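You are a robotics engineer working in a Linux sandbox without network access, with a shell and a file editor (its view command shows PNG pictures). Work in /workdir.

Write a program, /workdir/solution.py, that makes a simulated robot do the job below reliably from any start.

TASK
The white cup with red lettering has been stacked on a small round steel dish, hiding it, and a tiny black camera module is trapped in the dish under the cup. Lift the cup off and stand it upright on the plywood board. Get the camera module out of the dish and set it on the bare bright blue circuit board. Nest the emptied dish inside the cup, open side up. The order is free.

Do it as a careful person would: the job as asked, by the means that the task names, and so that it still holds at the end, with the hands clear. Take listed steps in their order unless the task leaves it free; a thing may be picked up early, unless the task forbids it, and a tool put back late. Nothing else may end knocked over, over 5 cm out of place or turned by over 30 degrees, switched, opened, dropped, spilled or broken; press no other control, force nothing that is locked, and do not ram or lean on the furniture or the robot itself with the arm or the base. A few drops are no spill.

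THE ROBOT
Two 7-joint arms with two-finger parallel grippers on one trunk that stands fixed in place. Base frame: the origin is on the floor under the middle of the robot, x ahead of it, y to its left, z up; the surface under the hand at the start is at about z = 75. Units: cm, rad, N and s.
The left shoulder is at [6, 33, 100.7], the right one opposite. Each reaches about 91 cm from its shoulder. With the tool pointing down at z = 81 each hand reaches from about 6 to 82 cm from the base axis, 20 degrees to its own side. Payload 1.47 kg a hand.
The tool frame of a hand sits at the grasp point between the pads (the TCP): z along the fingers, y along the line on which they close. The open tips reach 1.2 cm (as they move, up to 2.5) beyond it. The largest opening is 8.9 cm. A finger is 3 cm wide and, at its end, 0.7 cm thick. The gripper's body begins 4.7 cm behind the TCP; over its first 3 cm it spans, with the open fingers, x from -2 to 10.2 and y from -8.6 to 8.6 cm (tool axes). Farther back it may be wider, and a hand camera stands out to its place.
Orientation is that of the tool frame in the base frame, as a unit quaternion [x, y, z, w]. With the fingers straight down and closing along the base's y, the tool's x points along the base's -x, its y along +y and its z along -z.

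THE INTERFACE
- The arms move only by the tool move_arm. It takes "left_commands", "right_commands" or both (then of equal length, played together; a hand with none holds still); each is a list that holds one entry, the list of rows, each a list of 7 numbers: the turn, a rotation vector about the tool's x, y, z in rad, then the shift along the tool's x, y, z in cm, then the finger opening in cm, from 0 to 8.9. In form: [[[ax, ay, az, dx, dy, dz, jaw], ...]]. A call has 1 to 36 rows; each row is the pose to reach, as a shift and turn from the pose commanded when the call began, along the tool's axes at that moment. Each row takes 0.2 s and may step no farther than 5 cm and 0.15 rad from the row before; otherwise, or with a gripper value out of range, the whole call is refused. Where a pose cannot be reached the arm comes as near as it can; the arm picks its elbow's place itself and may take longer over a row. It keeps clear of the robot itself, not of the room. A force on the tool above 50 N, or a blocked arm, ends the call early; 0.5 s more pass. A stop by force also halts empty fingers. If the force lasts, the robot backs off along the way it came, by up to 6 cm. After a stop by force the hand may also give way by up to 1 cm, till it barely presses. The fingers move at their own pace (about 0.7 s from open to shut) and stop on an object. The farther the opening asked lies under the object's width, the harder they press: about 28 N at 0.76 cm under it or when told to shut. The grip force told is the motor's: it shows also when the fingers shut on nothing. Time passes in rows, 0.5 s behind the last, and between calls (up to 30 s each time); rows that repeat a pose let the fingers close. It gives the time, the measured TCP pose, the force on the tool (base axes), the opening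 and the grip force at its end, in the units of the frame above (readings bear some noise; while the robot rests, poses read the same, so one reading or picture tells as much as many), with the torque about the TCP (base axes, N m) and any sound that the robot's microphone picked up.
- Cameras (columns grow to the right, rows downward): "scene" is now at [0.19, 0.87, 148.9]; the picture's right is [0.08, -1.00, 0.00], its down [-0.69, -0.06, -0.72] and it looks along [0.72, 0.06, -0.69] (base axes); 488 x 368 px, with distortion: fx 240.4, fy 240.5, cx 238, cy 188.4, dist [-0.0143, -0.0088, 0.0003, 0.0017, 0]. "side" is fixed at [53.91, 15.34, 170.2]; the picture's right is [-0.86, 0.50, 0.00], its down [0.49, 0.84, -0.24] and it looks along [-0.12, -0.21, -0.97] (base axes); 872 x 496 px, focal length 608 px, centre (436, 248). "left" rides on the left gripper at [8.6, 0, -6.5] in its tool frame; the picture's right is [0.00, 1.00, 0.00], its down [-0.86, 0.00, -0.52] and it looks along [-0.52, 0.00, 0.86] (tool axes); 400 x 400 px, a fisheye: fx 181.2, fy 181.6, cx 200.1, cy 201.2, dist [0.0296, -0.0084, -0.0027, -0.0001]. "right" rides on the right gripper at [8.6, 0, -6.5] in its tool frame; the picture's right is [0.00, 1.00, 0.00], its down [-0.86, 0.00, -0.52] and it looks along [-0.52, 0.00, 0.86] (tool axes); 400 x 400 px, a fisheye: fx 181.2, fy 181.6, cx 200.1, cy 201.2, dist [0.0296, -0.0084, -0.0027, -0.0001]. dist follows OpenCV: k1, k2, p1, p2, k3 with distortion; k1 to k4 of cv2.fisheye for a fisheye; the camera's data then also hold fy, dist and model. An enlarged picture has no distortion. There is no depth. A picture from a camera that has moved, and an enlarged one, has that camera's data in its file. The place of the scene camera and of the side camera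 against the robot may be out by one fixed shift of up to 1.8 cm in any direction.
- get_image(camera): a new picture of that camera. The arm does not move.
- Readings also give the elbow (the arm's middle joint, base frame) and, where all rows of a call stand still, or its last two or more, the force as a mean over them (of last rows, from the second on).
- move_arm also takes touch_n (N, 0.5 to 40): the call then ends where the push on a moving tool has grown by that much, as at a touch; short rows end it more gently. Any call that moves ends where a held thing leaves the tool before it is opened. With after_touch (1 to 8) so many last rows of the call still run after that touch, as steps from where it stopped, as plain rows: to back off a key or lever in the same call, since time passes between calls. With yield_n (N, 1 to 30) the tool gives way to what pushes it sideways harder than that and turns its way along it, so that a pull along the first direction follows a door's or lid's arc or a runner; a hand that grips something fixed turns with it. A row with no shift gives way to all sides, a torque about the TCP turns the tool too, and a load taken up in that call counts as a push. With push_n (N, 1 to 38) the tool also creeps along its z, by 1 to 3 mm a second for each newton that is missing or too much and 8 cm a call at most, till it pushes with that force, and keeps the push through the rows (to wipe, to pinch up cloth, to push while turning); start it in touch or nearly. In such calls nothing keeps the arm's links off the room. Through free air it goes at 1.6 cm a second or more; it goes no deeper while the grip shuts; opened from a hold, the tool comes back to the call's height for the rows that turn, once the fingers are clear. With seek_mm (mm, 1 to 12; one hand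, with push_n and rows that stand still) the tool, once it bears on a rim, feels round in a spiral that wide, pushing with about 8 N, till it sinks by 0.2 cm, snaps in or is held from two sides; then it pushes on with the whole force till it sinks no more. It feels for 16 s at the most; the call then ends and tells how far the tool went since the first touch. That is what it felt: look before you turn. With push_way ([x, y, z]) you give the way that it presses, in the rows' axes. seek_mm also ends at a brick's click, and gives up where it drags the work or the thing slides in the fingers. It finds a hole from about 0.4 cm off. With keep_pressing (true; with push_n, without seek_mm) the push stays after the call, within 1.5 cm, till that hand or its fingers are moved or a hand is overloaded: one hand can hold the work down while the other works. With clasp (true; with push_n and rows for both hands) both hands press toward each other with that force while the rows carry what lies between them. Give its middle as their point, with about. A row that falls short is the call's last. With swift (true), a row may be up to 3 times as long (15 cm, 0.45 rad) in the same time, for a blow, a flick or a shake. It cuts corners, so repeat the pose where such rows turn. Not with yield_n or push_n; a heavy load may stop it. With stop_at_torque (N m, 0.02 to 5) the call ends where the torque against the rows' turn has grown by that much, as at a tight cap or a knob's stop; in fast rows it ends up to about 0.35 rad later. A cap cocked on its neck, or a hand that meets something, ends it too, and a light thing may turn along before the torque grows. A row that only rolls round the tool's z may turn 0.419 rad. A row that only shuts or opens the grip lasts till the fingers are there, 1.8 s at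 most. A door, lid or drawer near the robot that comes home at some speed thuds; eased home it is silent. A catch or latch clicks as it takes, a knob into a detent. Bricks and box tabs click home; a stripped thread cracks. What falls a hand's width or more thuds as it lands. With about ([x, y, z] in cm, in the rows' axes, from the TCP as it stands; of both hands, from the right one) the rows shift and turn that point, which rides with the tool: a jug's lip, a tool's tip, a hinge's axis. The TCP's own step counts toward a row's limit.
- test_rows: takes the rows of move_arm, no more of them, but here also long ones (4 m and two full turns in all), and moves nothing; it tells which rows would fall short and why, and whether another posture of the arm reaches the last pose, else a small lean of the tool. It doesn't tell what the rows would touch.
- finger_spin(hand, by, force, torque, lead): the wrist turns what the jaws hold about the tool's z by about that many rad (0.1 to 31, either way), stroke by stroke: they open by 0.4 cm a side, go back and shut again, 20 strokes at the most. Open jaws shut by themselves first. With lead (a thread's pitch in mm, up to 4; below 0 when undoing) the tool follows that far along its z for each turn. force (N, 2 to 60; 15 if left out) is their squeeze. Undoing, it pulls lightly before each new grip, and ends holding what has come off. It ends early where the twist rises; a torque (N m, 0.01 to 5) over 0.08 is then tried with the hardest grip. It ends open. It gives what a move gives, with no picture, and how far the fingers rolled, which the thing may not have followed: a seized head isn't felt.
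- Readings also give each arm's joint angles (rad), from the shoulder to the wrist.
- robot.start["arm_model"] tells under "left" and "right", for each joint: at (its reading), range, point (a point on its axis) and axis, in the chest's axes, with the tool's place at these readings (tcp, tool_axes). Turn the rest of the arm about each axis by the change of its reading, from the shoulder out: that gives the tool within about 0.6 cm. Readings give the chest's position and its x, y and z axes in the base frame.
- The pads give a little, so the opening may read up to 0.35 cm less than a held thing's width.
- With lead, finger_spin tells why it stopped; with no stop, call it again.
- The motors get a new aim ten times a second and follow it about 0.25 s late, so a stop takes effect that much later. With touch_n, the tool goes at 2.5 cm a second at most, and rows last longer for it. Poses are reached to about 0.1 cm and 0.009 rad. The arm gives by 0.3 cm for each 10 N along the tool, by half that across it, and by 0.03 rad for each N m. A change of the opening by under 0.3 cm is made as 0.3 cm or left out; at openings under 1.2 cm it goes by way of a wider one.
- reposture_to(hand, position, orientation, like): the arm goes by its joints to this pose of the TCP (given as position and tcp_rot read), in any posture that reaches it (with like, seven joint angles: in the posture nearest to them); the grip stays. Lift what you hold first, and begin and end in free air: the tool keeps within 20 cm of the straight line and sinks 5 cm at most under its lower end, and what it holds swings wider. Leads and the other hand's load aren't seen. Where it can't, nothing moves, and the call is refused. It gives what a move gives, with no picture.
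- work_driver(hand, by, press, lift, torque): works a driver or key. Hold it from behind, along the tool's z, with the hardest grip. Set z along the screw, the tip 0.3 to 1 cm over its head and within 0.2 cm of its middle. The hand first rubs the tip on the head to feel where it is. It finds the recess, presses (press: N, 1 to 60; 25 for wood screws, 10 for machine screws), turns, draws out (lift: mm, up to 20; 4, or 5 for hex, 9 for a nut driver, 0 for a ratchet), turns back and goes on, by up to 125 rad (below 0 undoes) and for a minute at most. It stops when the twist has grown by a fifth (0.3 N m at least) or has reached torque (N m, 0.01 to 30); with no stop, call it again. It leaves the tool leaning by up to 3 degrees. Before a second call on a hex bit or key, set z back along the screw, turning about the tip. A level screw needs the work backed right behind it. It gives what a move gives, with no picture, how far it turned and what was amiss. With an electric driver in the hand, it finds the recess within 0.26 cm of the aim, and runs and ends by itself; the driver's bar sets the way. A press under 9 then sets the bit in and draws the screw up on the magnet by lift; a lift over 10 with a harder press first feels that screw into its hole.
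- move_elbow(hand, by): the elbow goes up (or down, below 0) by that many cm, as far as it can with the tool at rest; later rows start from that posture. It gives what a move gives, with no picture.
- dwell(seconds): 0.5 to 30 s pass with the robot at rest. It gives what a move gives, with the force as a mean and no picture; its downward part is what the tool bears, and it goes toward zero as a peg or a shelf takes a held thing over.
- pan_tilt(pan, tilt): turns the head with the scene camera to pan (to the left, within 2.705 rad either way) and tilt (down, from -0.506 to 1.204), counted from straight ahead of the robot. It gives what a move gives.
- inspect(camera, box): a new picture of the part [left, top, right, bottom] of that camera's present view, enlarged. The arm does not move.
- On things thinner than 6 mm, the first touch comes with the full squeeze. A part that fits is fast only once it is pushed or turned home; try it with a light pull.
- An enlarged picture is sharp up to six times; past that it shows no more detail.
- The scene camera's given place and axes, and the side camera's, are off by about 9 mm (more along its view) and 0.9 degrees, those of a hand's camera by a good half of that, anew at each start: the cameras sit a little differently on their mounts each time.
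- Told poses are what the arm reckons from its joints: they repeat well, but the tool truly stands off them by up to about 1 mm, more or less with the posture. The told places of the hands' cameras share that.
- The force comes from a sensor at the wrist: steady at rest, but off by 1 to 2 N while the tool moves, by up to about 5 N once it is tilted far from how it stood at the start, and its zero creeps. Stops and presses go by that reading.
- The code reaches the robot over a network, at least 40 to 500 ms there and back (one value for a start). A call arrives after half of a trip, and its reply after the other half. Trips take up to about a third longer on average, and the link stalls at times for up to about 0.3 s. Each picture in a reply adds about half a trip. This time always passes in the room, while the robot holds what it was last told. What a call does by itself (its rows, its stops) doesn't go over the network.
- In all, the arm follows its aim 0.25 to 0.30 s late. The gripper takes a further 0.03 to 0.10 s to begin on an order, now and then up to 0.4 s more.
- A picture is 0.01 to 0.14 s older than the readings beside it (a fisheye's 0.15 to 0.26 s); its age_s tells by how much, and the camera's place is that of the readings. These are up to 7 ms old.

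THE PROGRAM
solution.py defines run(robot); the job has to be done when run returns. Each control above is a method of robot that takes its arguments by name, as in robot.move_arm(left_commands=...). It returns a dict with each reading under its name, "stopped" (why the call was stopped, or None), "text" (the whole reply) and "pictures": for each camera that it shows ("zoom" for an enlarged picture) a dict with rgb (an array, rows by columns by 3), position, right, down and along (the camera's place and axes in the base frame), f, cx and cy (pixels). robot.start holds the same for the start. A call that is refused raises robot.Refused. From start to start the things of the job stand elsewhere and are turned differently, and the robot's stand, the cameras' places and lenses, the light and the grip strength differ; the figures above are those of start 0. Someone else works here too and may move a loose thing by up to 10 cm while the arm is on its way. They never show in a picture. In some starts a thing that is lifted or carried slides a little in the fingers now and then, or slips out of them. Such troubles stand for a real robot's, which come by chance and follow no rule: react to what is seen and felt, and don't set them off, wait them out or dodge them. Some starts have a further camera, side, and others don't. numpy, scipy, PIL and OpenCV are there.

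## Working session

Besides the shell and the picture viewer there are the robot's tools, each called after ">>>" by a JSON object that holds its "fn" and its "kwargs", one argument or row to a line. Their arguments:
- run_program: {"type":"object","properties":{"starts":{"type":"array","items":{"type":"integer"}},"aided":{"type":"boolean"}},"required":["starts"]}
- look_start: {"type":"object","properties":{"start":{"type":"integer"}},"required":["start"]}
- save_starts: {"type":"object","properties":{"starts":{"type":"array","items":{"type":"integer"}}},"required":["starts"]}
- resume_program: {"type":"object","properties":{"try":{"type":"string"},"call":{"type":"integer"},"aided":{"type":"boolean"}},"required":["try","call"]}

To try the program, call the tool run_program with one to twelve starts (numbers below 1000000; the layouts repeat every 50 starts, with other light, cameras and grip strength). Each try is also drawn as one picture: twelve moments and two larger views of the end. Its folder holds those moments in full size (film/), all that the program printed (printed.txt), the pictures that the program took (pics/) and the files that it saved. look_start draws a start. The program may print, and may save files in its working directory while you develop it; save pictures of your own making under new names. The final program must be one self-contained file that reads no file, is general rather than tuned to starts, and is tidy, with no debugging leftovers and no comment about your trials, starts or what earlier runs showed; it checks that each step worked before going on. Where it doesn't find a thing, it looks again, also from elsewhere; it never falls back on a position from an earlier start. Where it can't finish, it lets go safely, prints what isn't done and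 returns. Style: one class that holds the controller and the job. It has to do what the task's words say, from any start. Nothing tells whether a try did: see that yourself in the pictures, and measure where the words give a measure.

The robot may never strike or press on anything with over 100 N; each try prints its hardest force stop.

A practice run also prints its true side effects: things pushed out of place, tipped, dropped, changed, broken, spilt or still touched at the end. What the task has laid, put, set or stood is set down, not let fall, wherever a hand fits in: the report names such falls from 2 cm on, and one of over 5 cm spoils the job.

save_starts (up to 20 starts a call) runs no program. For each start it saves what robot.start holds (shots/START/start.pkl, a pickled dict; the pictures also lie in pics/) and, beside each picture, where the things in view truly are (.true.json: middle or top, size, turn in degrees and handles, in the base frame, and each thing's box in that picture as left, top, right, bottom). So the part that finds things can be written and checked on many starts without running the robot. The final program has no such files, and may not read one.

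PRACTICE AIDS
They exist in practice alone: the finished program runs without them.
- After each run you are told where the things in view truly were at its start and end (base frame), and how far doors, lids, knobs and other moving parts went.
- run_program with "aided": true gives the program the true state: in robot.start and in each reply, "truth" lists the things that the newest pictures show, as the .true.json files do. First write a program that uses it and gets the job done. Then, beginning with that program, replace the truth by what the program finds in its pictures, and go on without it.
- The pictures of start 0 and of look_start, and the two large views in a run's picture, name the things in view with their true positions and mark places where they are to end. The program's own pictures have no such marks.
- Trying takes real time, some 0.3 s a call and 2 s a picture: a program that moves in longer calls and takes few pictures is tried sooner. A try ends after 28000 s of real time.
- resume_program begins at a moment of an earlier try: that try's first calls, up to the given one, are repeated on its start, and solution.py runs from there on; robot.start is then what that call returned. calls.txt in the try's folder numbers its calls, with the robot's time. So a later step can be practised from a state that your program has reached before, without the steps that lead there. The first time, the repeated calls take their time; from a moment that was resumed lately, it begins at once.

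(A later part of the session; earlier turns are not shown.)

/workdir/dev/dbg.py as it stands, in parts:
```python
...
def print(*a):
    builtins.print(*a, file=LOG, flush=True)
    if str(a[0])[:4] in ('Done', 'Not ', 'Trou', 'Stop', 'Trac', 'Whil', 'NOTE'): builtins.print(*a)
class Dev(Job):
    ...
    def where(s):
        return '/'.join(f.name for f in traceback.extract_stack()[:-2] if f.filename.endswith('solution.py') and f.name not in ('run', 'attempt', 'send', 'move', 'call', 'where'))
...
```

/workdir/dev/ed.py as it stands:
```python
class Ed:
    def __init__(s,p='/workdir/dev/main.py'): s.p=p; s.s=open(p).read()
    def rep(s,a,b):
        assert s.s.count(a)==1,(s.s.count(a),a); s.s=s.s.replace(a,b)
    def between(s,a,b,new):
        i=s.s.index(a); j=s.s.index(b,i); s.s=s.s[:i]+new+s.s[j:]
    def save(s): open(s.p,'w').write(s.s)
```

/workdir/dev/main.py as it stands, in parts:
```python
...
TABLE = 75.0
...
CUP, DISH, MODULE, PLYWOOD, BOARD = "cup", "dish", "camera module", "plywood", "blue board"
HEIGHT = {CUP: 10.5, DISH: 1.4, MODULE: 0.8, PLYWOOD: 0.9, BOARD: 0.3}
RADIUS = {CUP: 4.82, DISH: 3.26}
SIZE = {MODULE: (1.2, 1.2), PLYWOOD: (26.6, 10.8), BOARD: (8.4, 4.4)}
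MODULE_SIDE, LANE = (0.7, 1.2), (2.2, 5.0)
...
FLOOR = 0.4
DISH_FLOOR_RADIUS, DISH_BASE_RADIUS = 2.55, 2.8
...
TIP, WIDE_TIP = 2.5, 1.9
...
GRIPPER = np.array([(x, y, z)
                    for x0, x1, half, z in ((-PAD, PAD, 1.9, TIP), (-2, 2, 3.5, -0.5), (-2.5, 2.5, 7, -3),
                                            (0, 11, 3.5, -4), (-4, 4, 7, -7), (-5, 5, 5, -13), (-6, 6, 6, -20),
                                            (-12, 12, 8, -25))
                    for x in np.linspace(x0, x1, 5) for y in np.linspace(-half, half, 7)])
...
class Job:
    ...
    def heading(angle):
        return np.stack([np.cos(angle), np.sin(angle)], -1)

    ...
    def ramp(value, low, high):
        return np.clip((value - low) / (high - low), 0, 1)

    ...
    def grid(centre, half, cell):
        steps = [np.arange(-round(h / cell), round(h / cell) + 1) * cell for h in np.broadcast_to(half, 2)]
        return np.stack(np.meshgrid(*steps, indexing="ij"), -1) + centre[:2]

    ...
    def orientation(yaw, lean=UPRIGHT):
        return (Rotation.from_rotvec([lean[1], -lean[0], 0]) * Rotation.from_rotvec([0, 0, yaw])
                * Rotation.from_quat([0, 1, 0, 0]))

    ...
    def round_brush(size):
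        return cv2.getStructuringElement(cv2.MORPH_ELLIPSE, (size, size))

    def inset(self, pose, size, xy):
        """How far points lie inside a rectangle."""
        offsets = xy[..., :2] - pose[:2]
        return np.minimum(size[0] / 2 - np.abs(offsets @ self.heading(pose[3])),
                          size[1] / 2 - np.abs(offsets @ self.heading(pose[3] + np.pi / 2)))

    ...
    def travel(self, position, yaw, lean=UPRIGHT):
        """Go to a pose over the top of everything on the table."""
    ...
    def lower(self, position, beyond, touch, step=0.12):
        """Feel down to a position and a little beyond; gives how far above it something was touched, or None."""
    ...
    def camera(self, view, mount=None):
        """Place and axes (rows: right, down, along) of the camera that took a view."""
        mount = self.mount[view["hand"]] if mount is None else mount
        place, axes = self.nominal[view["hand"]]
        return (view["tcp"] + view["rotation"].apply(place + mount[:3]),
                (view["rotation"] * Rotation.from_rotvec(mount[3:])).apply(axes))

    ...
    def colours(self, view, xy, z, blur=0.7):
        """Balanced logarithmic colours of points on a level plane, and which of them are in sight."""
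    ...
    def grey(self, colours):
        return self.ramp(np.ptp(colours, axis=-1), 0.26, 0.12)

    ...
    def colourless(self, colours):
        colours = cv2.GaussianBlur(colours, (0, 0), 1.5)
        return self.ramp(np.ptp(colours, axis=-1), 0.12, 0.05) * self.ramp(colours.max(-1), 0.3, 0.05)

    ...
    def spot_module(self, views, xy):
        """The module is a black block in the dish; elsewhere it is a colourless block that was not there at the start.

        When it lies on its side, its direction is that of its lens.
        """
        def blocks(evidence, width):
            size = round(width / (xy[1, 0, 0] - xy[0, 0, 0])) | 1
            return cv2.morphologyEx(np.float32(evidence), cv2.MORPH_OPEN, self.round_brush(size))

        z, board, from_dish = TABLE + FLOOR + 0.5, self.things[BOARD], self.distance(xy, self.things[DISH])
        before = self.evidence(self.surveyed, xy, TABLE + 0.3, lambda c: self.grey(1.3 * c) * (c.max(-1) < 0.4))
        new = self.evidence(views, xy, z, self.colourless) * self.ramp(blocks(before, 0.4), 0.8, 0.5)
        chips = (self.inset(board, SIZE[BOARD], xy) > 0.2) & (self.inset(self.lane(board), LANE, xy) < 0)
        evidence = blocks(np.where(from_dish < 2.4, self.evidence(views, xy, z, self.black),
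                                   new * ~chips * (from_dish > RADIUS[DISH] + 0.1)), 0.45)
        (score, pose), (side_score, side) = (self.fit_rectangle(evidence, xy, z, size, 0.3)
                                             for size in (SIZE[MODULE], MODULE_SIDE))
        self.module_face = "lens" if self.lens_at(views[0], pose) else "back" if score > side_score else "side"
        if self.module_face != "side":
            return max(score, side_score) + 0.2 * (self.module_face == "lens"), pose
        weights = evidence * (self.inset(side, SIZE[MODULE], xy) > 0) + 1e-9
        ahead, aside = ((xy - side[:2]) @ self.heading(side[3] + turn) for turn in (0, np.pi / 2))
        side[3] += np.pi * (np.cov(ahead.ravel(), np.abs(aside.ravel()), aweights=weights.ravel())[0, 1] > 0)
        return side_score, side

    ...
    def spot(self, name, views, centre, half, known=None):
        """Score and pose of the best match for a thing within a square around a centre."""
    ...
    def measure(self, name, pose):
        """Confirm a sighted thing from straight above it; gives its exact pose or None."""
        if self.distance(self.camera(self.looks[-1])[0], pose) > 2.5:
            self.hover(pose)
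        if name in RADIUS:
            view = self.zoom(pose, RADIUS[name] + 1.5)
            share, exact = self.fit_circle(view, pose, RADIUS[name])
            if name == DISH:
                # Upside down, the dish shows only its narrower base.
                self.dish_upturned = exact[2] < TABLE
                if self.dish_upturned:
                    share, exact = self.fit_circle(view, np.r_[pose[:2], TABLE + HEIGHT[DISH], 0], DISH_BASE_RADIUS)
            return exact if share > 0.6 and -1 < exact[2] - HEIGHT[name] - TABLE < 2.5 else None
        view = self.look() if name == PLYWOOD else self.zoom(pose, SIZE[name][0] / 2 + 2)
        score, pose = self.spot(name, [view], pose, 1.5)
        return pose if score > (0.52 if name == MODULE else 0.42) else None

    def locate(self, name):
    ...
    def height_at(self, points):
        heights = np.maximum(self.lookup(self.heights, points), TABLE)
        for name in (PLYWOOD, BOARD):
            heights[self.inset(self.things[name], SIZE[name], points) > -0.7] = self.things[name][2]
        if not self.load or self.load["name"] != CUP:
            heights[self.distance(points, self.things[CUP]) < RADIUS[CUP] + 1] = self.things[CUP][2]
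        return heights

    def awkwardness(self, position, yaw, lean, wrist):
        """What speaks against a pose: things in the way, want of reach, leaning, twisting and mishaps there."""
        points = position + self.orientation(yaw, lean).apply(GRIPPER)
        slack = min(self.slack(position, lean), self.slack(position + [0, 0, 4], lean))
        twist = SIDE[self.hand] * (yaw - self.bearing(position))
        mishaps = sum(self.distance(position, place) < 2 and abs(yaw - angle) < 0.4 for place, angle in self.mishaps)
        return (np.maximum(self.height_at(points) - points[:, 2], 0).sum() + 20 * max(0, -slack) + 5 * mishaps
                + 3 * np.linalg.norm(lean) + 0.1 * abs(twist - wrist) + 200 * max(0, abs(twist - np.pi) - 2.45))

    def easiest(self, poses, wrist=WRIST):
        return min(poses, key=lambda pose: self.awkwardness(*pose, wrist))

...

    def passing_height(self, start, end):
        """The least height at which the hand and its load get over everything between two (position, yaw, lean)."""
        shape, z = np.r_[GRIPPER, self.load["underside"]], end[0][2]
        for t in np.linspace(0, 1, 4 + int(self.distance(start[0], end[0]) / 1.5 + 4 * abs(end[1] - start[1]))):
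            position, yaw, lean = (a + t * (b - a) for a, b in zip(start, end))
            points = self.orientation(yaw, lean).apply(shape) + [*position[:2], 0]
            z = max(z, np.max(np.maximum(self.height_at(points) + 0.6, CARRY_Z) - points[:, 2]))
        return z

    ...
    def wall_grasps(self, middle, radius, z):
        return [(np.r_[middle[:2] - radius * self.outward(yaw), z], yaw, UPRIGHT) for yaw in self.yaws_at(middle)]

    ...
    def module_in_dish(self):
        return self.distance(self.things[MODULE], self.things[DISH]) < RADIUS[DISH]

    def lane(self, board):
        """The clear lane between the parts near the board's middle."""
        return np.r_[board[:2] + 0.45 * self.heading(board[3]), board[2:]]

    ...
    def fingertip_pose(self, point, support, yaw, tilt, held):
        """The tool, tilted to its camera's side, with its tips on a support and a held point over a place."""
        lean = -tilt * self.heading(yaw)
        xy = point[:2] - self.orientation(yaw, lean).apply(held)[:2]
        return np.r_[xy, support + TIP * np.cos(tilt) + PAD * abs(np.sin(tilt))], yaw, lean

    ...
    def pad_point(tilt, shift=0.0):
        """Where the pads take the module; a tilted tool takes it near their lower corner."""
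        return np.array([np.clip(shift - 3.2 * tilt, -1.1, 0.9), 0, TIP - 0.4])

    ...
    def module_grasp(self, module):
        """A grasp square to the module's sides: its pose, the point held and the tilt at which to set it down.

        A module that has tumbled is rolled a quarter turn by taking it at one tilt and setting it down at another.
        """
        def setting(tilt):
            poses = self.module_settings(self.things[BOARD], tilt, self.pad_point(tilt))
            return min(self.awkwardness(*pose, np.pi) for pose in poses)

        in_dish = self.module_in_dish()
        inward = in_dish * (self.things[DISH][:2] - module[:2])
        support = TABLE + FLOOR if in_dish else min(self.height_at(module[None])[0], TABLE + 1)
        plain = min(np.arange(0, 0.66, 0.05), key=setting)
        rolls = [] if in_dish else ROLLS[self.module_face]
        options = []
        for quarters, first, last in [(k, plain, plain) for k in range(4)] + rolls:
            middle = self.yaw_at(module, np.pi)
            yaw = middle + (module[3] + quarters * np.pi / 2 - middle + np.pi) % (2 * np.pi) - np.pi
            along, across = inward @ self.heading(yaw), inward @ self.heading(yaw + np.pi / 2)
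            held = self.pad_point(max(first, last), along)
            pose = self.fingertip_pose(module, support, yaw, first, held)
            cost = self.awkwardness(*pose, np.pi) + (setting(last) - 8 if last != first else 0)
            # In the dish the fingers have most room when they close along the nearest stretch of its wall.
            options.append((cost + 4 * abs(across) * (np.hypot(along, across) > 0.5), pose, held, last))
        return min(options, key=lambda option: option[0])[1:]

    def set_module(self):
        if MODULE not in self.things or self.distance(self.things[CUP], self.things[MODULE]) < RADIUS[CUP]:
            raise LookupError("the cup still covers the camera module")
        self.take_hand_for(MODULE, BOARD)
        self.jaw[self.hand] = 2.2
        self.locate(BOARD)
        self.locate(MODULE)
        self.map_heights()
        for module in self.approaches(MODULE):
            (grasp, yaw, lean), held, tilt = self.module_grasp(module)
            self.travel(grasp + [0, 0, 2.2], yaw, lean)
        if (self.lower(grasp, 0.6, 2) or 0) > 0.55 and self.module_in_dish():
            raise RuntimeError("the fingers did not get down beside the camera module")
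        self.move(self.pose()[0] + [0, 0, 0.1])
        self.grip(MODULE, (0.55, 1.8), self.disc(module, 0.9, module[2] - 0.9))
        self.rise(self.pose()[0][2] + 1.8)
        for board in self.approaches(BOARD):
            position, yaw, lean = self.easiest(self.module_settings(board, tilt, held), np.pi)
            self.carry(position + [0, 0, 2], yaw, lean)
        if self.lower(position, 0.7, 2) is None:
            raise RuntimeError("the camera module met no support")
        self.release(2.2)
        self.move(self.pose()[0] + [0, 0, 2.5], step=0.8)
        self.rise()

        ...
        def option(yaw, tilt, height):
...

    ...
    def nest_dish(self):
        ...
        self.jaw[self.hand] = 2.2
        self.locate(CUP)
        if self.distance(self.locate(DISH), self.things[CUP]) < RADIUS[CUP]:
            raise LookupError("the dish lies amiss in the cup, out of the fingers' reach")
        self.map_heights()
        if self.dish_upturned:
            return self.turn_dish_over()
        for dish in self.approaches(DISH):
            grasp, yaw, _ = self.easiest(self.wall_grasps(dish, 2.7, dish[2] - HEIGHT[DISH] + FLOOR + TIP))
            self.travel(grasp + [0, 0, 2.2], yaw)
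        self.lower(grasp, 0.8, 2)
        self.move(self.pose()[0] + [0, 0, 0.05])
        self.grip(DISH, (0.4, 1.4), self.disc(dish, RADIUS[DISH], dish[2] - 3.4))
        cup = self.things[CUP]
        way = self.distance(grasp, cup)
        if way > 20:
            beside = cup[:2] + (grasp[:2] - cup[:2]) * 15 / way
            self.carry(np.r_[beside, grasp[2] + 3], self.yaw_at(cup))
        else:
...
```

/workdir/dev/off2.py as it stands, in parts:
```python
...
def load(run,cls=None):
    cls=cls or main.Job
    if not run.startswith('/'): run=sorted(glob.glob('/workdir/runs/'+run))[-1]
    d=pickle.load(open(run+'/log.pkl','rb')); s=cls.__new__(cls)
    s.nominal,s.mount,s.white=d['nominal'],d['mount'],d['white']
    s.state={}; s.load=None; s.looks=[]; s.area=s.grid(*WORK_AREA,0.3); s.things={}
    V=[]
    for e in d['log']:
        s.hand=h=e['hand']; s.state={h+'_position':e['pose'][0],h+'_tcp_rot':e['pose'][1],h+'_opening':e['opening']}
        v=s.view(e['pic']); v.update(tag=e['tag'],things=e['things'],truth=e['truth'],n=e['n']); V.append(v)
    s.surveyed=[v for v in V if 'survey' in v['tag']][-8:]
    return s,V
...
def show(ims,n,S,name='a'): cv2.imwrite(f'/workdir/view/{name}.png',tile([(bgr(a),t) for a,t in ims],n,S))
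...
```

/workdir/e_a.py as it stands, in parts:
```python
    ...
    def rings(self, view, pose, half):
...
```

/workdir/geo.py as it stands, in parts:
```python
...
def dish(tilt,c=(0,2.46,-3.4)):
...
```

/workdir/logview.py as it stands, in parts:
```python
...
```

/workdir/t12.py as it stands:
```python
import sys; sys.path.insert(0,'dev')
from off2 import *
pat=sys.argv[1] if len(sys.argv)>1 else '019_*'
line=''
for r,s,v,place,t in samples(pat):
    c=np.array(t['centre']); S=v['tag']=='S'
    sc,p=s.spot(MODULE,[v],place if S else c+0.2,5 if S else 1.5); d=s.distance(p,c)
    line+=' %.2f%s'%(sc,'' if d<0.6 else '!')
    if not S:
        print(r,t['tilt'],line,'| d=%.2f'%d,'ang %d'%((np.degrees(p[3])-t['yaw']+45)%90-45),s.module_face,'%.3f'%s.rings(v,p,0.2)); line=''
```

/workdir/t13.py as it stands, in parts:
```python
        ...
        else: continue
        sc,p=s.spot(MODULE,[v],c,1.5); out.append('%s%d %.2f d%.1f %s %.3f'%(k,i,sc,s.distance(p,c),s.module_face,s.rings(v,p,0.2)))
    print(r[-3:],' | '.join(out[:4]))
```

View /workdir/view/a.png

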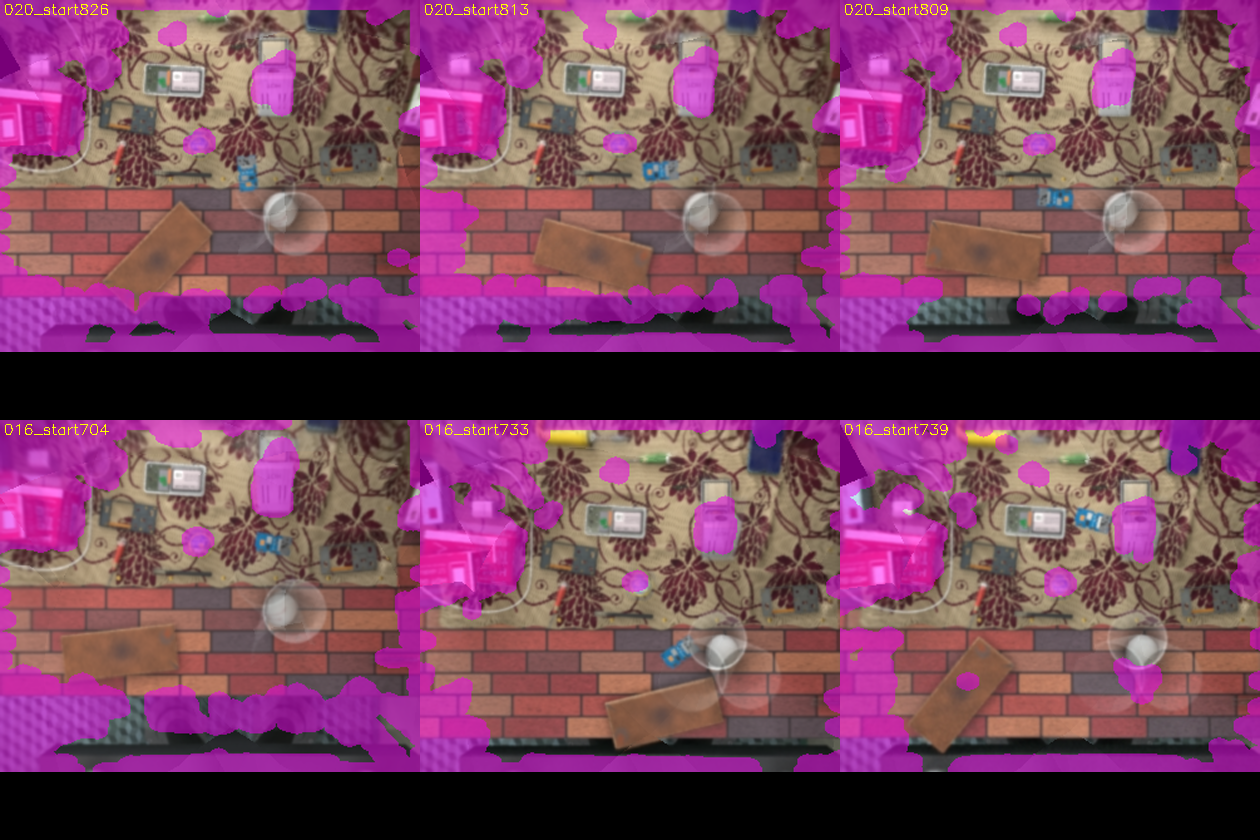

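```bash
cd /workdir && cat > e_c.py <<'E'
import sys; sys.path.insert(0,'dev')
from ed import Ed
e=Ed()
e.rep("colours = cv2.GaussianBlur(colours, (0, 0), 1.5)\n        return self.ramp(np.ptp(colours, axis=-1), 0.12","colours = cv2.medianBlur(colours, 5)\n        return self.ramp(np.ptp(colours, axis=-1), 0.12")
e.between("        new = self.evidence(views, xy, z, self.colourless)","        (score, pose), (side_score",
'''        new = self.evidence(views, xy, z, self.colourless)
        new = (new - blocks(new, 1.7)) * self.ramp(blocks(before, 0.4), 0.8, 0.5) * (from_dish > RADIUS[DISH] + 0.1)
        new[(self.inset(board, SIZE[BOARD], xy) > 0.2) & (self.inset(self.lane(board), LANE, xy) < 0)] = 0
        evidence = blocks(np.where(from_dish < 2.4, self.evidence(views, xy, z, self.black), new), 0.33)
''')
e.rep('''        score, pose = self.spot(name, [view], pose, 1.5)
        return pose if score > (0.52 if name == MODULE else 0.42) else None
''','''        score, exact = self.spot(name, [view], pose, 1.5)
        if name == MODULE and (score < 0.52 or self.distance(exact, pose) > 1 or self.height_at(exact[None]) > TABLE + 3):
            return None
        return exact if score > 0.42 else None
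''')
e.rep('''        if not self.load or self.load["name"] != CUP:
            heights[self.distance(points, self.things[CUP]) < RADIUS[CUP] + 1] = self.things[CUP][2]
        return heights
''','''        for name, inner, outer in ((DISH, DISH_FLOOR_RADIUS, RADIUS[DISH] + 0.3), (CUP, 0, RADIUS[CUP] + 1)):
            if not self.load or self.load["name"] != name:
                distance = self.distance(points, self.things[name])
                heights[(inner <= distance) & (distance < outer)] = self.things[name][2]
        return heights

    def intrusion(self, position, yaw, lean):
        """How deep each point of the gripper would lie in what stands on the table."""
        points = position + self.orientation(yaw, lean).apply(GRIPPER)
        return np.maximum(self.height_at(points) - points[:, 2], 0)
''')
e.rep('''        points = position + self.orientation(yaw, lean).apply(GRIPPER)
        slack =''','''        slack =''')
e.rep("return (np.maximum(self.height_at(points) - points[:, 2], 0).sum() + 20","return (self.intrusion(position, yaw, lean).sum() + 20")
e.rep('''    def passing_height(self''','''    def poise(self, position, yaw, lean):
        """Go to just above a pose, or to where the gripper is still clear of everything under it."""
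        self.travel(position + [0, 0, max(2.2, self.intrusion(position, yaw, lean).max() + 0.5)], yaw, lean)

    def passing_height(self''')
e.rep('''            self.travel(grasp + [0, 0, 2.2], yaw, lean)
        if (self.lower(grasp, 0.6, 2) or 0) > 0.55 and self.module_in_dish():''','''            self.poise(grasp, yaw, lean)
        if (self.lower(grasp, 0.6, 2) or 0) > (0.55 if self.module_in_dish() else 1.5):''')
e.rep("        self.travel(grasp + [0, 0, 2.2], yaw, lean)\n","        self.poise(grasp, yaw, lean)\n")
e.rep('''            grasp, yaw, _ = self.easiest(self.wall_grasps(dish, 2.7, dish[2] - HEIGHT[DISH] + FLOOR + TIP))
            self.travel(grasp + [0, 0, 2.2], yaw)
''','''            grasp, yaw, lean = self.easiest(self.wall_grasps(dish, 2.7, dish[2] - HEIGHT[DISH] + FLOOR + TIP))
            self.poise(grasp, yaw, lean)
''')
e.between("            along, across = inward @","        return min(options, key=lambda option: option[0])[1:]",
'''            held = self.pad_point(max(first, last), inward @ self.heading(yaw))
            pose = self.fingertip_pose(module, support, yaw, first, held)
            options.append((self.awkwardness(*pose, np.pi) + (last != first) * (setting(last) - 8), pose, held, last))
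''')
e.save()
s=open('dev/off2.py').read()
s=s.replace("s.things={}\n    V=[]","s.things={}; s.mishaps=[]; s.heights=d['maps'][-1].astype(float) if d.get('maps') else None\n    V=[]")
open('dev/off2.py','w').write(s)
s=open('t12.py').read().replace(",'%.3f'%s.rings(v,p,0.2)",""); open('t12.py','w').write(s)
s=open('t13.py').read().replace(" %s %.3f'"," %s'").replace(",s.rings(v,p,0.2)",""); open('t13.py','w').write(s)
E
python e_c.py; python t12.py; python t13.py; cat > t18.py <<'E'
import sys; sys.path.insert(0,'dev')
from off2 import *
# all module sight/measure views of given runs: score vs truth
for r in sorted(glob.glob('/workdir/runs/'+sys.argv[1])):
    s,V=load(r); out=[]
    for i,v in enumerate(V):
        s.things=v['things']
        if v['tag'].endswith('sight/zoom') or v['tag'].endswith('measure/zoom') and (V[i-1]['tag'].endswith('sight/zoom') or v['tag'].endswith('check_module/measure/zoom')):
            S=v['tag'].endswith('sight/zoom')
            place,axes=s.camera(v); ray=np.array([(200-v['cx'])/v['f'],(200-v['cy'])/v['f'],1])@np.array([v['right'],v['down'],v['along']]); c=place+ray*(75.9-place[2])/ray[2]
            t=v['truth']['camera module']; sc,p=s.spot(MODULE,[v],c,5 if S else 1.5); d=s.distance(p,t['centre'])
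            inview=np.abs(c[:2]-t['centre'][:2]).max()<(6 if S else 2.5)
            if d<0.7: out.append('%s%d %.2f %s/%d'%('S' if S else 'M',i,sc,s.module_face[0],t['tilt']))
            elif inview: out.append('%s%d MISS(%.2f,%d)'%('S' if S else 'M',i,sc,t['tilt']))
            elif sc>0.36: out.append('%s%d false %.2f%s'%('S' if S else 'M',i,sc,'T' if s.height_at(p[None])>78 else ''))
    print(r[-3:],' | '.join(out))
E
python t18.py '020_*'
```

```text
801 0  1.10 1.07 1.09 1.07 | d=0.19 ang 0 lens
801 172  0.71 0.72 0.62 0.78 | d=0.19 ang 5 side
809 0  0.76 1.03 1.04 1.09 1.04 | d=0.08 ang 0 lens
809 180  0.62 0.61 0.63 0.64 | d=0.07 ang 6 back
809 38  1.02 0.96 0.98 0.99 | d=0.09 ang -4 lens
809 180  0.87 0.87 0.86 0.91 | d=0.11 ang -1 back
813 0  0.86 0.89 0.98 0.86 1.13 | d=0.13 ang 0 lens
813 0  0.94 0.96 0.95 0.98 | d=0.07 ang 4 lens
813 0  0.90 1.01 0.97 1.05 | d=0.11 ang 1 lens
826 0  0.80 1.08 0.94 1.08 1.14 | d=0.13 ang 0 lens
826 90  0.67 0.67 0.68 0.79 | d=0.15 ang -14 side
837 0  0.66 1.01 1.08 1.09 1.09 | d=0.12 ang 0 lens
837 0  0.94 0.92 0.96 1.02 | d=0.05 ang -4 lens
837 180  0.82 0.81 0.79 0.86 | d=0.13 ang 2 back
837 90  0.79 0.76 0.95 0.83 | d=0.09 ang -1 side
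837 180  0.68 0.66 0.66 0.74 | d=0.06 ang 1 back
837 180  0.77 0.76 0.75 0.83 | d=0.07 ang 0 back
837 180  0.81 0.81 0.81 0.88 | d=0.09 ang 1 back
845 0  0.82 1.05 0.93 0.89 1.14 | d=0.05 ang 0 lens
845 0  0.98 0.95 0.98 0.97 | d=0.09 ang 0 lens
154 D23 1.13 d0.1 lens | B28 0.98 d0.3 lens | B46 1.00 d0.3 lens
102 D23 1.14 d0.0 lens | B28 0.86 d0.1 lens | B97 0.88 d0.1 lens
374 D25 1.14 d0.1 lens | B32 1.02 d0.1 lens | B53 1.03 d0.1 lens
704 D25 1.13 d0.1 lens | B30 1.02 d0.1 lens | B63 1.04 d0.1 lens
708 D23 1.13 d0.0 lens | B28 1.01 d0.2 lens | B46 1.03 d0.1 lens
710 D75 1.10 d0.1 lens
720 
730 D23 1.09 d0.0 lens | B30 0.63 d0.4 lens | B53 0.62 d0.2 lens
733 D25 1.11 d0.1 lens | B30 0.99 d0.2 lens | B48 0.99 d0.2 lens
734 
739 D28 1.13 d0.1 lens | B35 0.00 d4.4 side | B60 0.00 d4.4 side
741 D75 1.09 d0.0 lens | B80 0.78 d0.2 lens | B163 0.81 d0.2 lens
747 
708 S21 1.02 l/0 | M22 1.13 l/0 | S26 0.83 s/90 | M27 0.81 s/90 | S30 0.75 b/180 | M31 0.84 b/180 | M34 1.01 l/8 | S37 0.94 l/8 | M38 0.97 l/8 | S42 0.91 l/0 | M43 1.00 l/0 | S46 0.91 l/0 | M47 0.98 l/0 | M51 1.01 l/6 | S54 0.97 l/6 | M55 1.01 l/6 | S58 0.85 l/0 | M59 0.93 l/0 | M63 1.00 l/6 | S66 0.97 l/6 | M67 1.00 l/6 | S70 0.99 l/0 | M71 1.02 l/0 | M75 1.00 l/6
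809 S21 1.09 l/0 | M22 1.04 l/0 | S26 0.82 b/180 | M27 0.87 b/180 | M31 1.07 l/0 | S34 0.94 l/0 | M35 1.09 l/0 | S38 0.91 l/0 | M39 1.06 l/0 | S42 0.64 l/0 | M43 0.96 l/0 | M47 0.91 l/6 | S50 0.93 l/6 | M51 0.91 l/6 | S54 0.81 b/180 | M55 0.79 b/180 | M59 0.72 s/90 | S62 0.45 s/90 | S63 false 0.54 | S66 false 0.37 | S67 0.63 s/90
813 S21 1.07 l/0 | M22 1.14 l/0 | S27 0.98 l/0 | M28 0.91 l/0 | S31 false 0.37 | S34 false 0.66 | M35 false 0.75 | S38 false 0.61 | M39 false 0.50 | M42 false 0.46 | S49 0.21 s/0 | S50 0.96 l/0 | M51 1.04 l/0 | M55 0.70 s/90 | S58 0.47 s/90 | S59 false 0.40 | S61 false 0.40 | S64 false 0.71T | M65 false 0.59T | S68 false 0.56T | S70 false 0.62 | M71 false 0.43 | S75 false 0.44T | S76 false 0.50T | S79 false 0.38 | S81 false 0.68 | S83 0.67 s/90 | M84 0.68 s/90 | S89 false 0.53 | M90 0.82 b/180 | S93 0.70 b/180 | M94 0.81 b/180 | S97 0.71 s/180 | M98 0.81 b/180 | S101 0.70 b/180 | M102 0.82 b/180
826 S21 1.08 l/0 | M22 1.14 l/0 | S26 0.71 s/169 | M27 0.83 b/169 | M31 0.74 s/90 | S34 0.57 s/90 | S35 false 0.44 | S37 false 0.39 | S38 false 0.38 | S40 0.57 l/90 | M42 false 0.70T | S45 false 0.64T | S47 false 0.59 | M50 false 0.69T | S53 false 0.61T | M54 false 0.61T | S57 false 0.67T | M58 false 0.63T | S61 false 0.69T | M62 false 0.46T | S65 false 0.67T | S69 false 0.68T | M70 false 0.67T | S73 false 0.86T | M74 false 0.58T
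```

```bash
cd /workdir && cat > t16.py <<'E'
import sys; sys.path.insert(0,'dev')
from off2 import *
ims=[]
for a in sys.argv[1:]:
    r,i=a.split(':'); s,V=load(r); v=V[int(i)]; s.things=v['things']; S=v['tag'].endswith('sight/zoom')
    place,axes=s.camera(v); ray=np.array([(200-v['cx'])/v['f'],(200-v['cy'])/v['f'],1])@np.array([v['right'],v['down'],v['along']]); c=place+ray*(75.9-place[2])/ray[2]
    sc,p=s.spot(MODULE,[v],c,5 if S else 1.5); xy=s.grid(p,2.5,0.04)
    col,seen=s.colours(v,xy,75.9)
    before = s.evidence(s.surveyed, xy, TABLE + 0.3, lambda c: s.grey(1.3 * c) * (c.max(-1) < 0.4))
    ims+=[(np.exp(col)*170,a[-7:]+' %.2f'%sc),(255*s.colourless(col),'cl'),(255*before,'before')]
    print(a,p,cv2.GaussianBlur(col,(0,0),3)[len(col)//2,len(col)//2])
show(ims,6,220)
E
python t16.py 020_start813:35 020_start813:39 020_start813:42 020_start813:58 020_start813:70 020_start813:81 020_start809:63 020_start826:47
```

```text
020_start813:35 [78.62 11.99 75.9   4.71] [-0.01  0.01 -0.  ]
020_start813:39 [78.53 16.41 75.9   0.21] [-0.08 -0.07 -0.05]
020_start813:42 [78.5  16.59 75.9   0.1 ] [-0.03 -0.02  0.  ]
020_start813:58 [56.6  -2.39 75.9   5.03] [-0.6  -0.59 -0.57]
020_start813:70 [ 86.89 -12.68  75.9    3.25] [-0.25 -0.25 -0.3 ]
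020_start813:81 [78.62 12.05 75.9   4.71] [0.03 0.04 0.03]
020_start809:63 [55.5   4.91 75.9   5.86] [-0.89 -0.85 -0.84]
020_start826:47 [ 87.09 -12.54  75.9    6.18] [-0.26 -0.25 -0.29]
```

View /workdir/view/a.png

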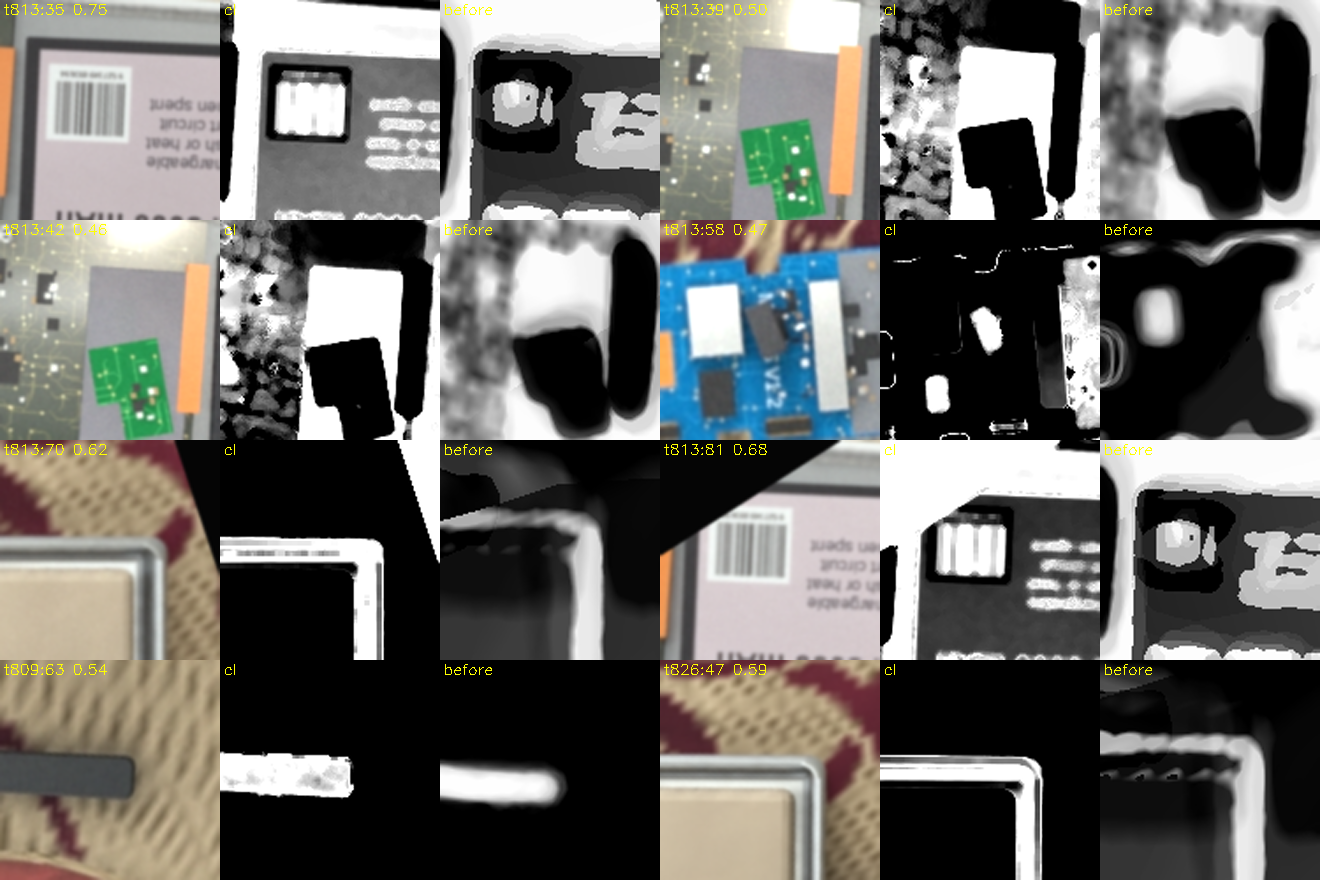

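```bash
cd /workdir && cat > t19.py <<'E'
import sys; sys.path.insert(0,'dev')
from off2 import *
def centre(s,v):
    place,axes=s.camera(v); ray=np.array([(200-v['cx'])/v['f'],(200-v['cy'])/v['f'],1])@np.array([v['right'],v['down'],v['along']]); return place+ray*(75.9-place[2])/ray[2]
def views(pats):
  for pat in pats:
    for r in sorted(glob.glob('/workdir/runs/'+pat)):
        s,V=load(r); last=None
        for i,v in enumerate(V):
            g=v['tag']
            if g=='S' or g.endswith('sight/zoom'): S=True
            elif g=='M' or g.endswith('measure/zoom') and (V[i-1]['tag'].endswith('sight/zoom') or g.endswith('check_module/measure/zoom')): S=False
            else: continue
            c=centre(s,v); t=v['truth'].get('camera module')
            key=(S,tuple(np.round(c[:2])),tuple(t['centre']) if t else 0)
            if not t or key==last: continue
            last=key; s.things=v['things']; yield r[-12:-9]+':'+r[-3:]+':%d'%i,s,v,S,c,t
if __name__=='__main__':
    P=[];N=[]
    for name,s,v,S,c,t in views(sys.argv[1:] or ['019_*','020_*']):
        if s.distance(t['centre'],s.things[DISH])<3 and s.distance(c,s.things[DISH])<9: continue
        sc,p=s.spot(MODULE,[v],c,5 if S else 1.5); d=s.distance(p,t['centre']); inview=np.abs(c[:2]-t['centre'][:2]).max()<(5.5 if S else 2)
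        xy=s.grid(p,0.25,0.05); b=np.median(s.colours(v,xy,75.9)[0].max(-1))
        if d<0.7: P.append((sc,b,name,S,s.module_face,t['tilt']))
        elif inview: P.append((0,b,name,S,'miss',t['tilt']))
        elif sc>0.3 and s.height_at(p[None])<78: N.append((sc,b,name,S))
    f=lambda x:'%.2f b%.2f %s %s '%(x[0],x[1],x[2],'S' if x[3] else 'M')+' '.join(map(str,x[4:]))
    print(len(P),'true; lowest:'); [print(' ',f(x)) for x in sorted(P)[:10]]
    print('brightest:'); [print(' ',f(x)) for x in sorted(P,key=lambda x:-x[1])[:6]]
    print('wrong face:'); [print(' ',f(x)) for x in P if not x[3] and x[4]!=('lens' if x[5]<45 else 'side' if x[5]<135 else 'back')]
    print('false:'); [print(' ',f(x)) for x in sorted(N)[::-1][:12]]
E
time python t19.py
```

```text
247 true; lowest:
  0.21 b-0.80 020:813:49 S side 0
  0.36 b-0.89 019:813:29 S side 0
  0.40 b-0.68 019:809:50 S side 180
  0.45 b-0.48 020:809:62 S side 90
  0.46 b-0.63 019:837:54 S side 180
  0.47 b-0.54 020:813:58 S side 90
  0.48 b-0.75 019:837:34 S side 90
  0.57 b-0.63 020:826:40 S lens 90
  0.57 b-0.61 020:826:34 S side 90
  0.61 b-0.55 019:809:25 S back 180
brightest:
  0.91 b-0.26 019:809:62 M back 180
  0.91 b-0.26 019:809:37 M back 180
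  0.90 b-0.26 019:809:57 M back 180
  0.91 b-0.27 019:809:47 M back 180
  0.91 b-0.27 019:809:52 M back 180
  0.91 b-0.27 019:809:42 M back 180
wrong face:
  0.78 b-0.85 019:801:27 M side 172
  0.80 b-0.62 019:801:32 M side 179
  0.82 b-0.62 019:801:37 M side 179
  0.84 b-0.62 019:801:42 M side 179
  0.81 b-0.63 019:801:47 M side 179
  0.84 b-0.63 019:801:52 M side 179
  0.83 b-0.62 019:801:57 M side 179
  0.83 b-0.62 019:801:62 M side 179
  0.98 b-0.78 019:826:52 M lens 90
false:
  0.75 b-0.02 020:813:35 M 
  0.68 b0.01 020:813:81 S 
  0.66 b0.01 020:813:34 S 
  0.61 b0.06 020:813:38 S 
  0.54 b-0.84 020:809:63 S 
  0.53 b-0.78 020:813:89 S 
  0.50 b-0.05 020:813:39 M 
  0.46 b0.01 020:813:42 M 
  0.44 b0.09 020:826:35 S 
  0.40 b-0.61 020:813:61 S 
  0.39 b-0.95 020:826:37 S 
  0.38 b-0.65 020:826:38 S 
real	2m16.443s
user	2m16.172s
sys	0m0.428s
```

```bash
cd /workdir && cat > e_d.py <<'E'
import sys; sys.path.insert(0,'dev')
from ed import Ed
e=Ed()
e.rep("self.ramp(colours.max(-1), 0.3, 0.05)","self.ramp(colours.max(-1), 0.05, -0.15)")
e.between("        def blocks(evidence, width):","        new[(self.inset(board",
'''        def brush(width):
            return self.round_brush(round(width / (xy[1, 0, 0] - xy[0, 0, 0])) | 1)

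        def blocks(evidence, width):
            return cv2.morphologyEx(np.float32(evidence), cv2.MORPH_OPEN, brush(width))

        z, board, from_dish = TABLE + FLOOR + 0.5, self.things[BOARD], self.distance(xy, self.things[DISH])
        old = self.evidence(self.surveyed, xy, TABLE + 0.3, lambda c: self.grey(1.3 * c) * (c.max(-1) < 0.4))
        old = self.ramp(cv2.dilate(blocks(old, 0.5), brush(0.7)), 0.5, 0.8)
        new = self.evidence(views, xy, z, self.colourless)
        new = (new - blocks(new, 1.7)) * (1 - old) * (from_dish > RADIUS[DISH] + 0.1)
''')
e.rep(".max() > 0.11",".max() > 0.14")
e.save()
E
python e_d.py; (python t19.py '019_*' > /tmp/o1 & python t19.py '020_*' > /tmp/o2; wait); cat /tmp/o1 /tmp/o2; python t13.py
```

```text
188 true; lowest:
  0.34 b-0.53 019:801:44 S side 179
  0.36 b-0.89 019:813:29 S side 0
  0.40 b-0.68 019:809:50 S side 180
  0.46 b-0.63 019:837:54 S side 180
  0.48 b-0.75 019:837:34 S side 90
  0.51 b-0.55 019:809:25 S back 180
  0.52 b-0.59 019:809:24 S back 180
  0.53 b-0.59 019:809:26 S back 180
  0.53 b-0.42 019:809:27 M back 180
  0.63 b-0.70 019:801:26 S side 172
brightest:
  0.91 b-0.26 019:809:62 M back 180
  0.91 b-0.26 019:809:37 M back 180
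  0.90 b-0.26 019:809:57 M back 180
  0.91 b-0.27 019:809:47 M back 180
  0.91 b-0.27 019:809:52 M back 180
  0.91 b-0.27 019:809:42 M back 180
wrong face:
  0.76 b-0.85 019:801:27 M side 172
  0.80 b-0.62 019:801:32 M side 179
  0.78 b-0.62 019:801:37 M side 179
  0.82 b-0.62 019:801:42 M side 179
  0.82 b-0.63 019:801:47 M side 179
  0.84 b-0.63 019:801:52 M side 179
  0.84 b-0.62 019:801:57 M side 179
  0.81 b-0.62 019:801:62 M side 179
false:
62 true; lowest:
  0.01 b-0.79 020:813:89 S side 180
  0.21 b-0.80 020:813:49 S side 0
  0.26 b-0.56 020:813:61 S side 90
  0.36 b-0.63 020:826:40 S side 90
  0.45 b-0.48 020:809:62 S side 90
  0.47 b-0.54 020:813:58 S side 90
  0.57 b-0.61 020:826:34 S side 90
  0.63 b-0.53 020:809:67 S side 90
  0.64 b-0.95 020:809:42 S lens 0
  0.64 b-0.68 020:813:83 S side 90
brightest:
  0.82 b-0.38 020:809:26 S back 180
  0.72 b-0.46 020:809:59 M side 90
  0.45 b-0.48 020:809:62 S side 90
  0.87 b-0.51 020:809:27 M back 180
  0.63 b-0.53 020:809:67 S side 90
  0.47 b-0.54 020:813:58 S side 90
wrong face:
false:
  0.62 b-0.21 020:813:35 M 
  0.46 b-0.47 020:813:38 S 
  0.46 b-0.51 020:813:43 S 
  0.43 b-0.59 020:813:79 S 
  0.38 b-0.65 020:826:38 S 
  0.36 b-0.31 020:826:41 S 
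  0.32 b-0.75 020:813:41 S 
  0.32 b-0.65 020:809:66 S 
  0.32 b-0.51 020:813:34 S 
154 D23 1.13 d0.1 lens | B28 0.88 d0.3 lens | B46 0.89 d0.3 lens
102 D23 1.14 d0.0 lens | B28 0.86 d0.1 lens | B97 0.88 d0.1 lens
374 D25 1.14 d0.1 lens | B32 1.02 d0.1 lens | B53 1.03 d0.1 lens
704 D25 1.13 d0.1 lens | B30 0.92 d0.1 lens | B63 0.93 d0.1 lens
708 D23 1.13 d0.0 lens | B28 1.01 d0.2 lens | B46 1.03 d0.1 lens
710 D75 1.10 d0.1 lens
720 
730 D23 1.09 d0.0 lens | B30 0.57 d0.4 lens | B53 0.57 d0.4 lens
733 D25 1.11 d0.1 lens | B30 0.94 d0.1 lens | B48 0.95 d0.2 lens
734 
739 D28 1.13 d0.1 lens | B35 0.00 d4.4 side | B60 0.00 d4.4 side
741 D75 1.09 d0.0 lens | B80 0.75 d0.2 lens | B163 0.79 d0.2 lens
747 
```

```bash
cd /workdir && cat > t20.py <<'E'
import sys; sys.path.insert(0,'dev')
from off2 import *
ims=[]
for r in sys.argv[1:]:
    s,V=load(r); xy=s.grid(np.array([58,-2]),(28,32),0.08)
    plan=np.dstack([s.evidence(s.surveyed,xy,75.3,lambda c:np.exp(c[...,k])) for k in range(3)])*150
    old = s.evidence(s.surveyed, xy, TABLE + 0.3, lambda c: s.grey(1.3 * c) * (c.max(-1) < 0.4))
    br=lambda w:s.round_brush(round(w/0.08)|1)
    o=cv2.dilate(cv2.morphologyEx(old,cv2.MORPH_OPEN,br(0.5)),br(0.7))
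    plan[o>0.47]=plan[o>0.47]*0.5+[0,120,0]; plan[o>0.65]=plan[o>0.65]*0.5+[120,0,120]
    ims.append((plan,r))
show(ims,2,620)
E
python t20.py 020_start826 020_start813 016_start733 016_start739
```

```text
(no output)
```

View /workdir/view/a.png

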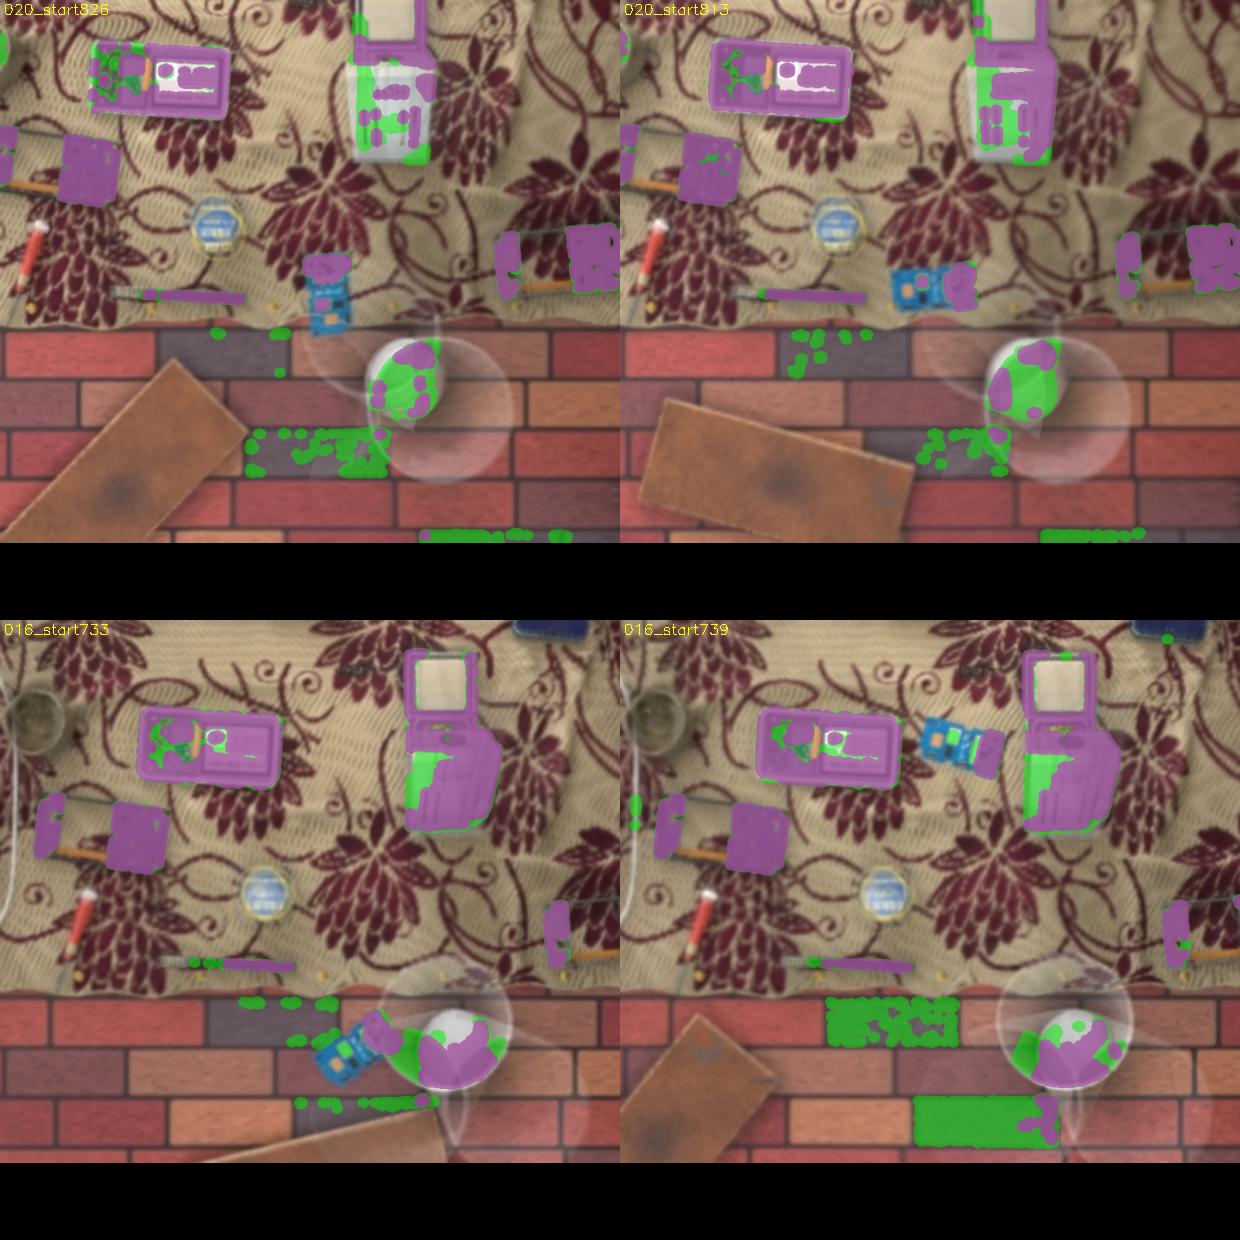

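```bash
cd /workdir && cat > e_e.py <<'E'
import sys; sys.path.insert(0,'dev')
from ed import Ed
e=Ed()
e.rep("brush(0.7)), 0.5, 0.8)\n","brush(0.7)), 0.5, 0.75) * (from_dish > 7)\n")
e.save()
E
python e_e.py; python - <<'E'
import sys; sys.path.insert(0,'dev'); sys.path.insert(0,'.')
from t19 import *
s,V=load('020_start813'); v=V[35]; s.things=v['things']; print(s.spot(MODULE,[v],centre(s,v),1.5),s.module_face)
E
cat dev/main.py dev/dbg.py dev/x3.py > solution.py
```

```text
(np.float32(0.62088704), array([79.3 , 15.04, 75.9 ,  4.5 ])) side
```

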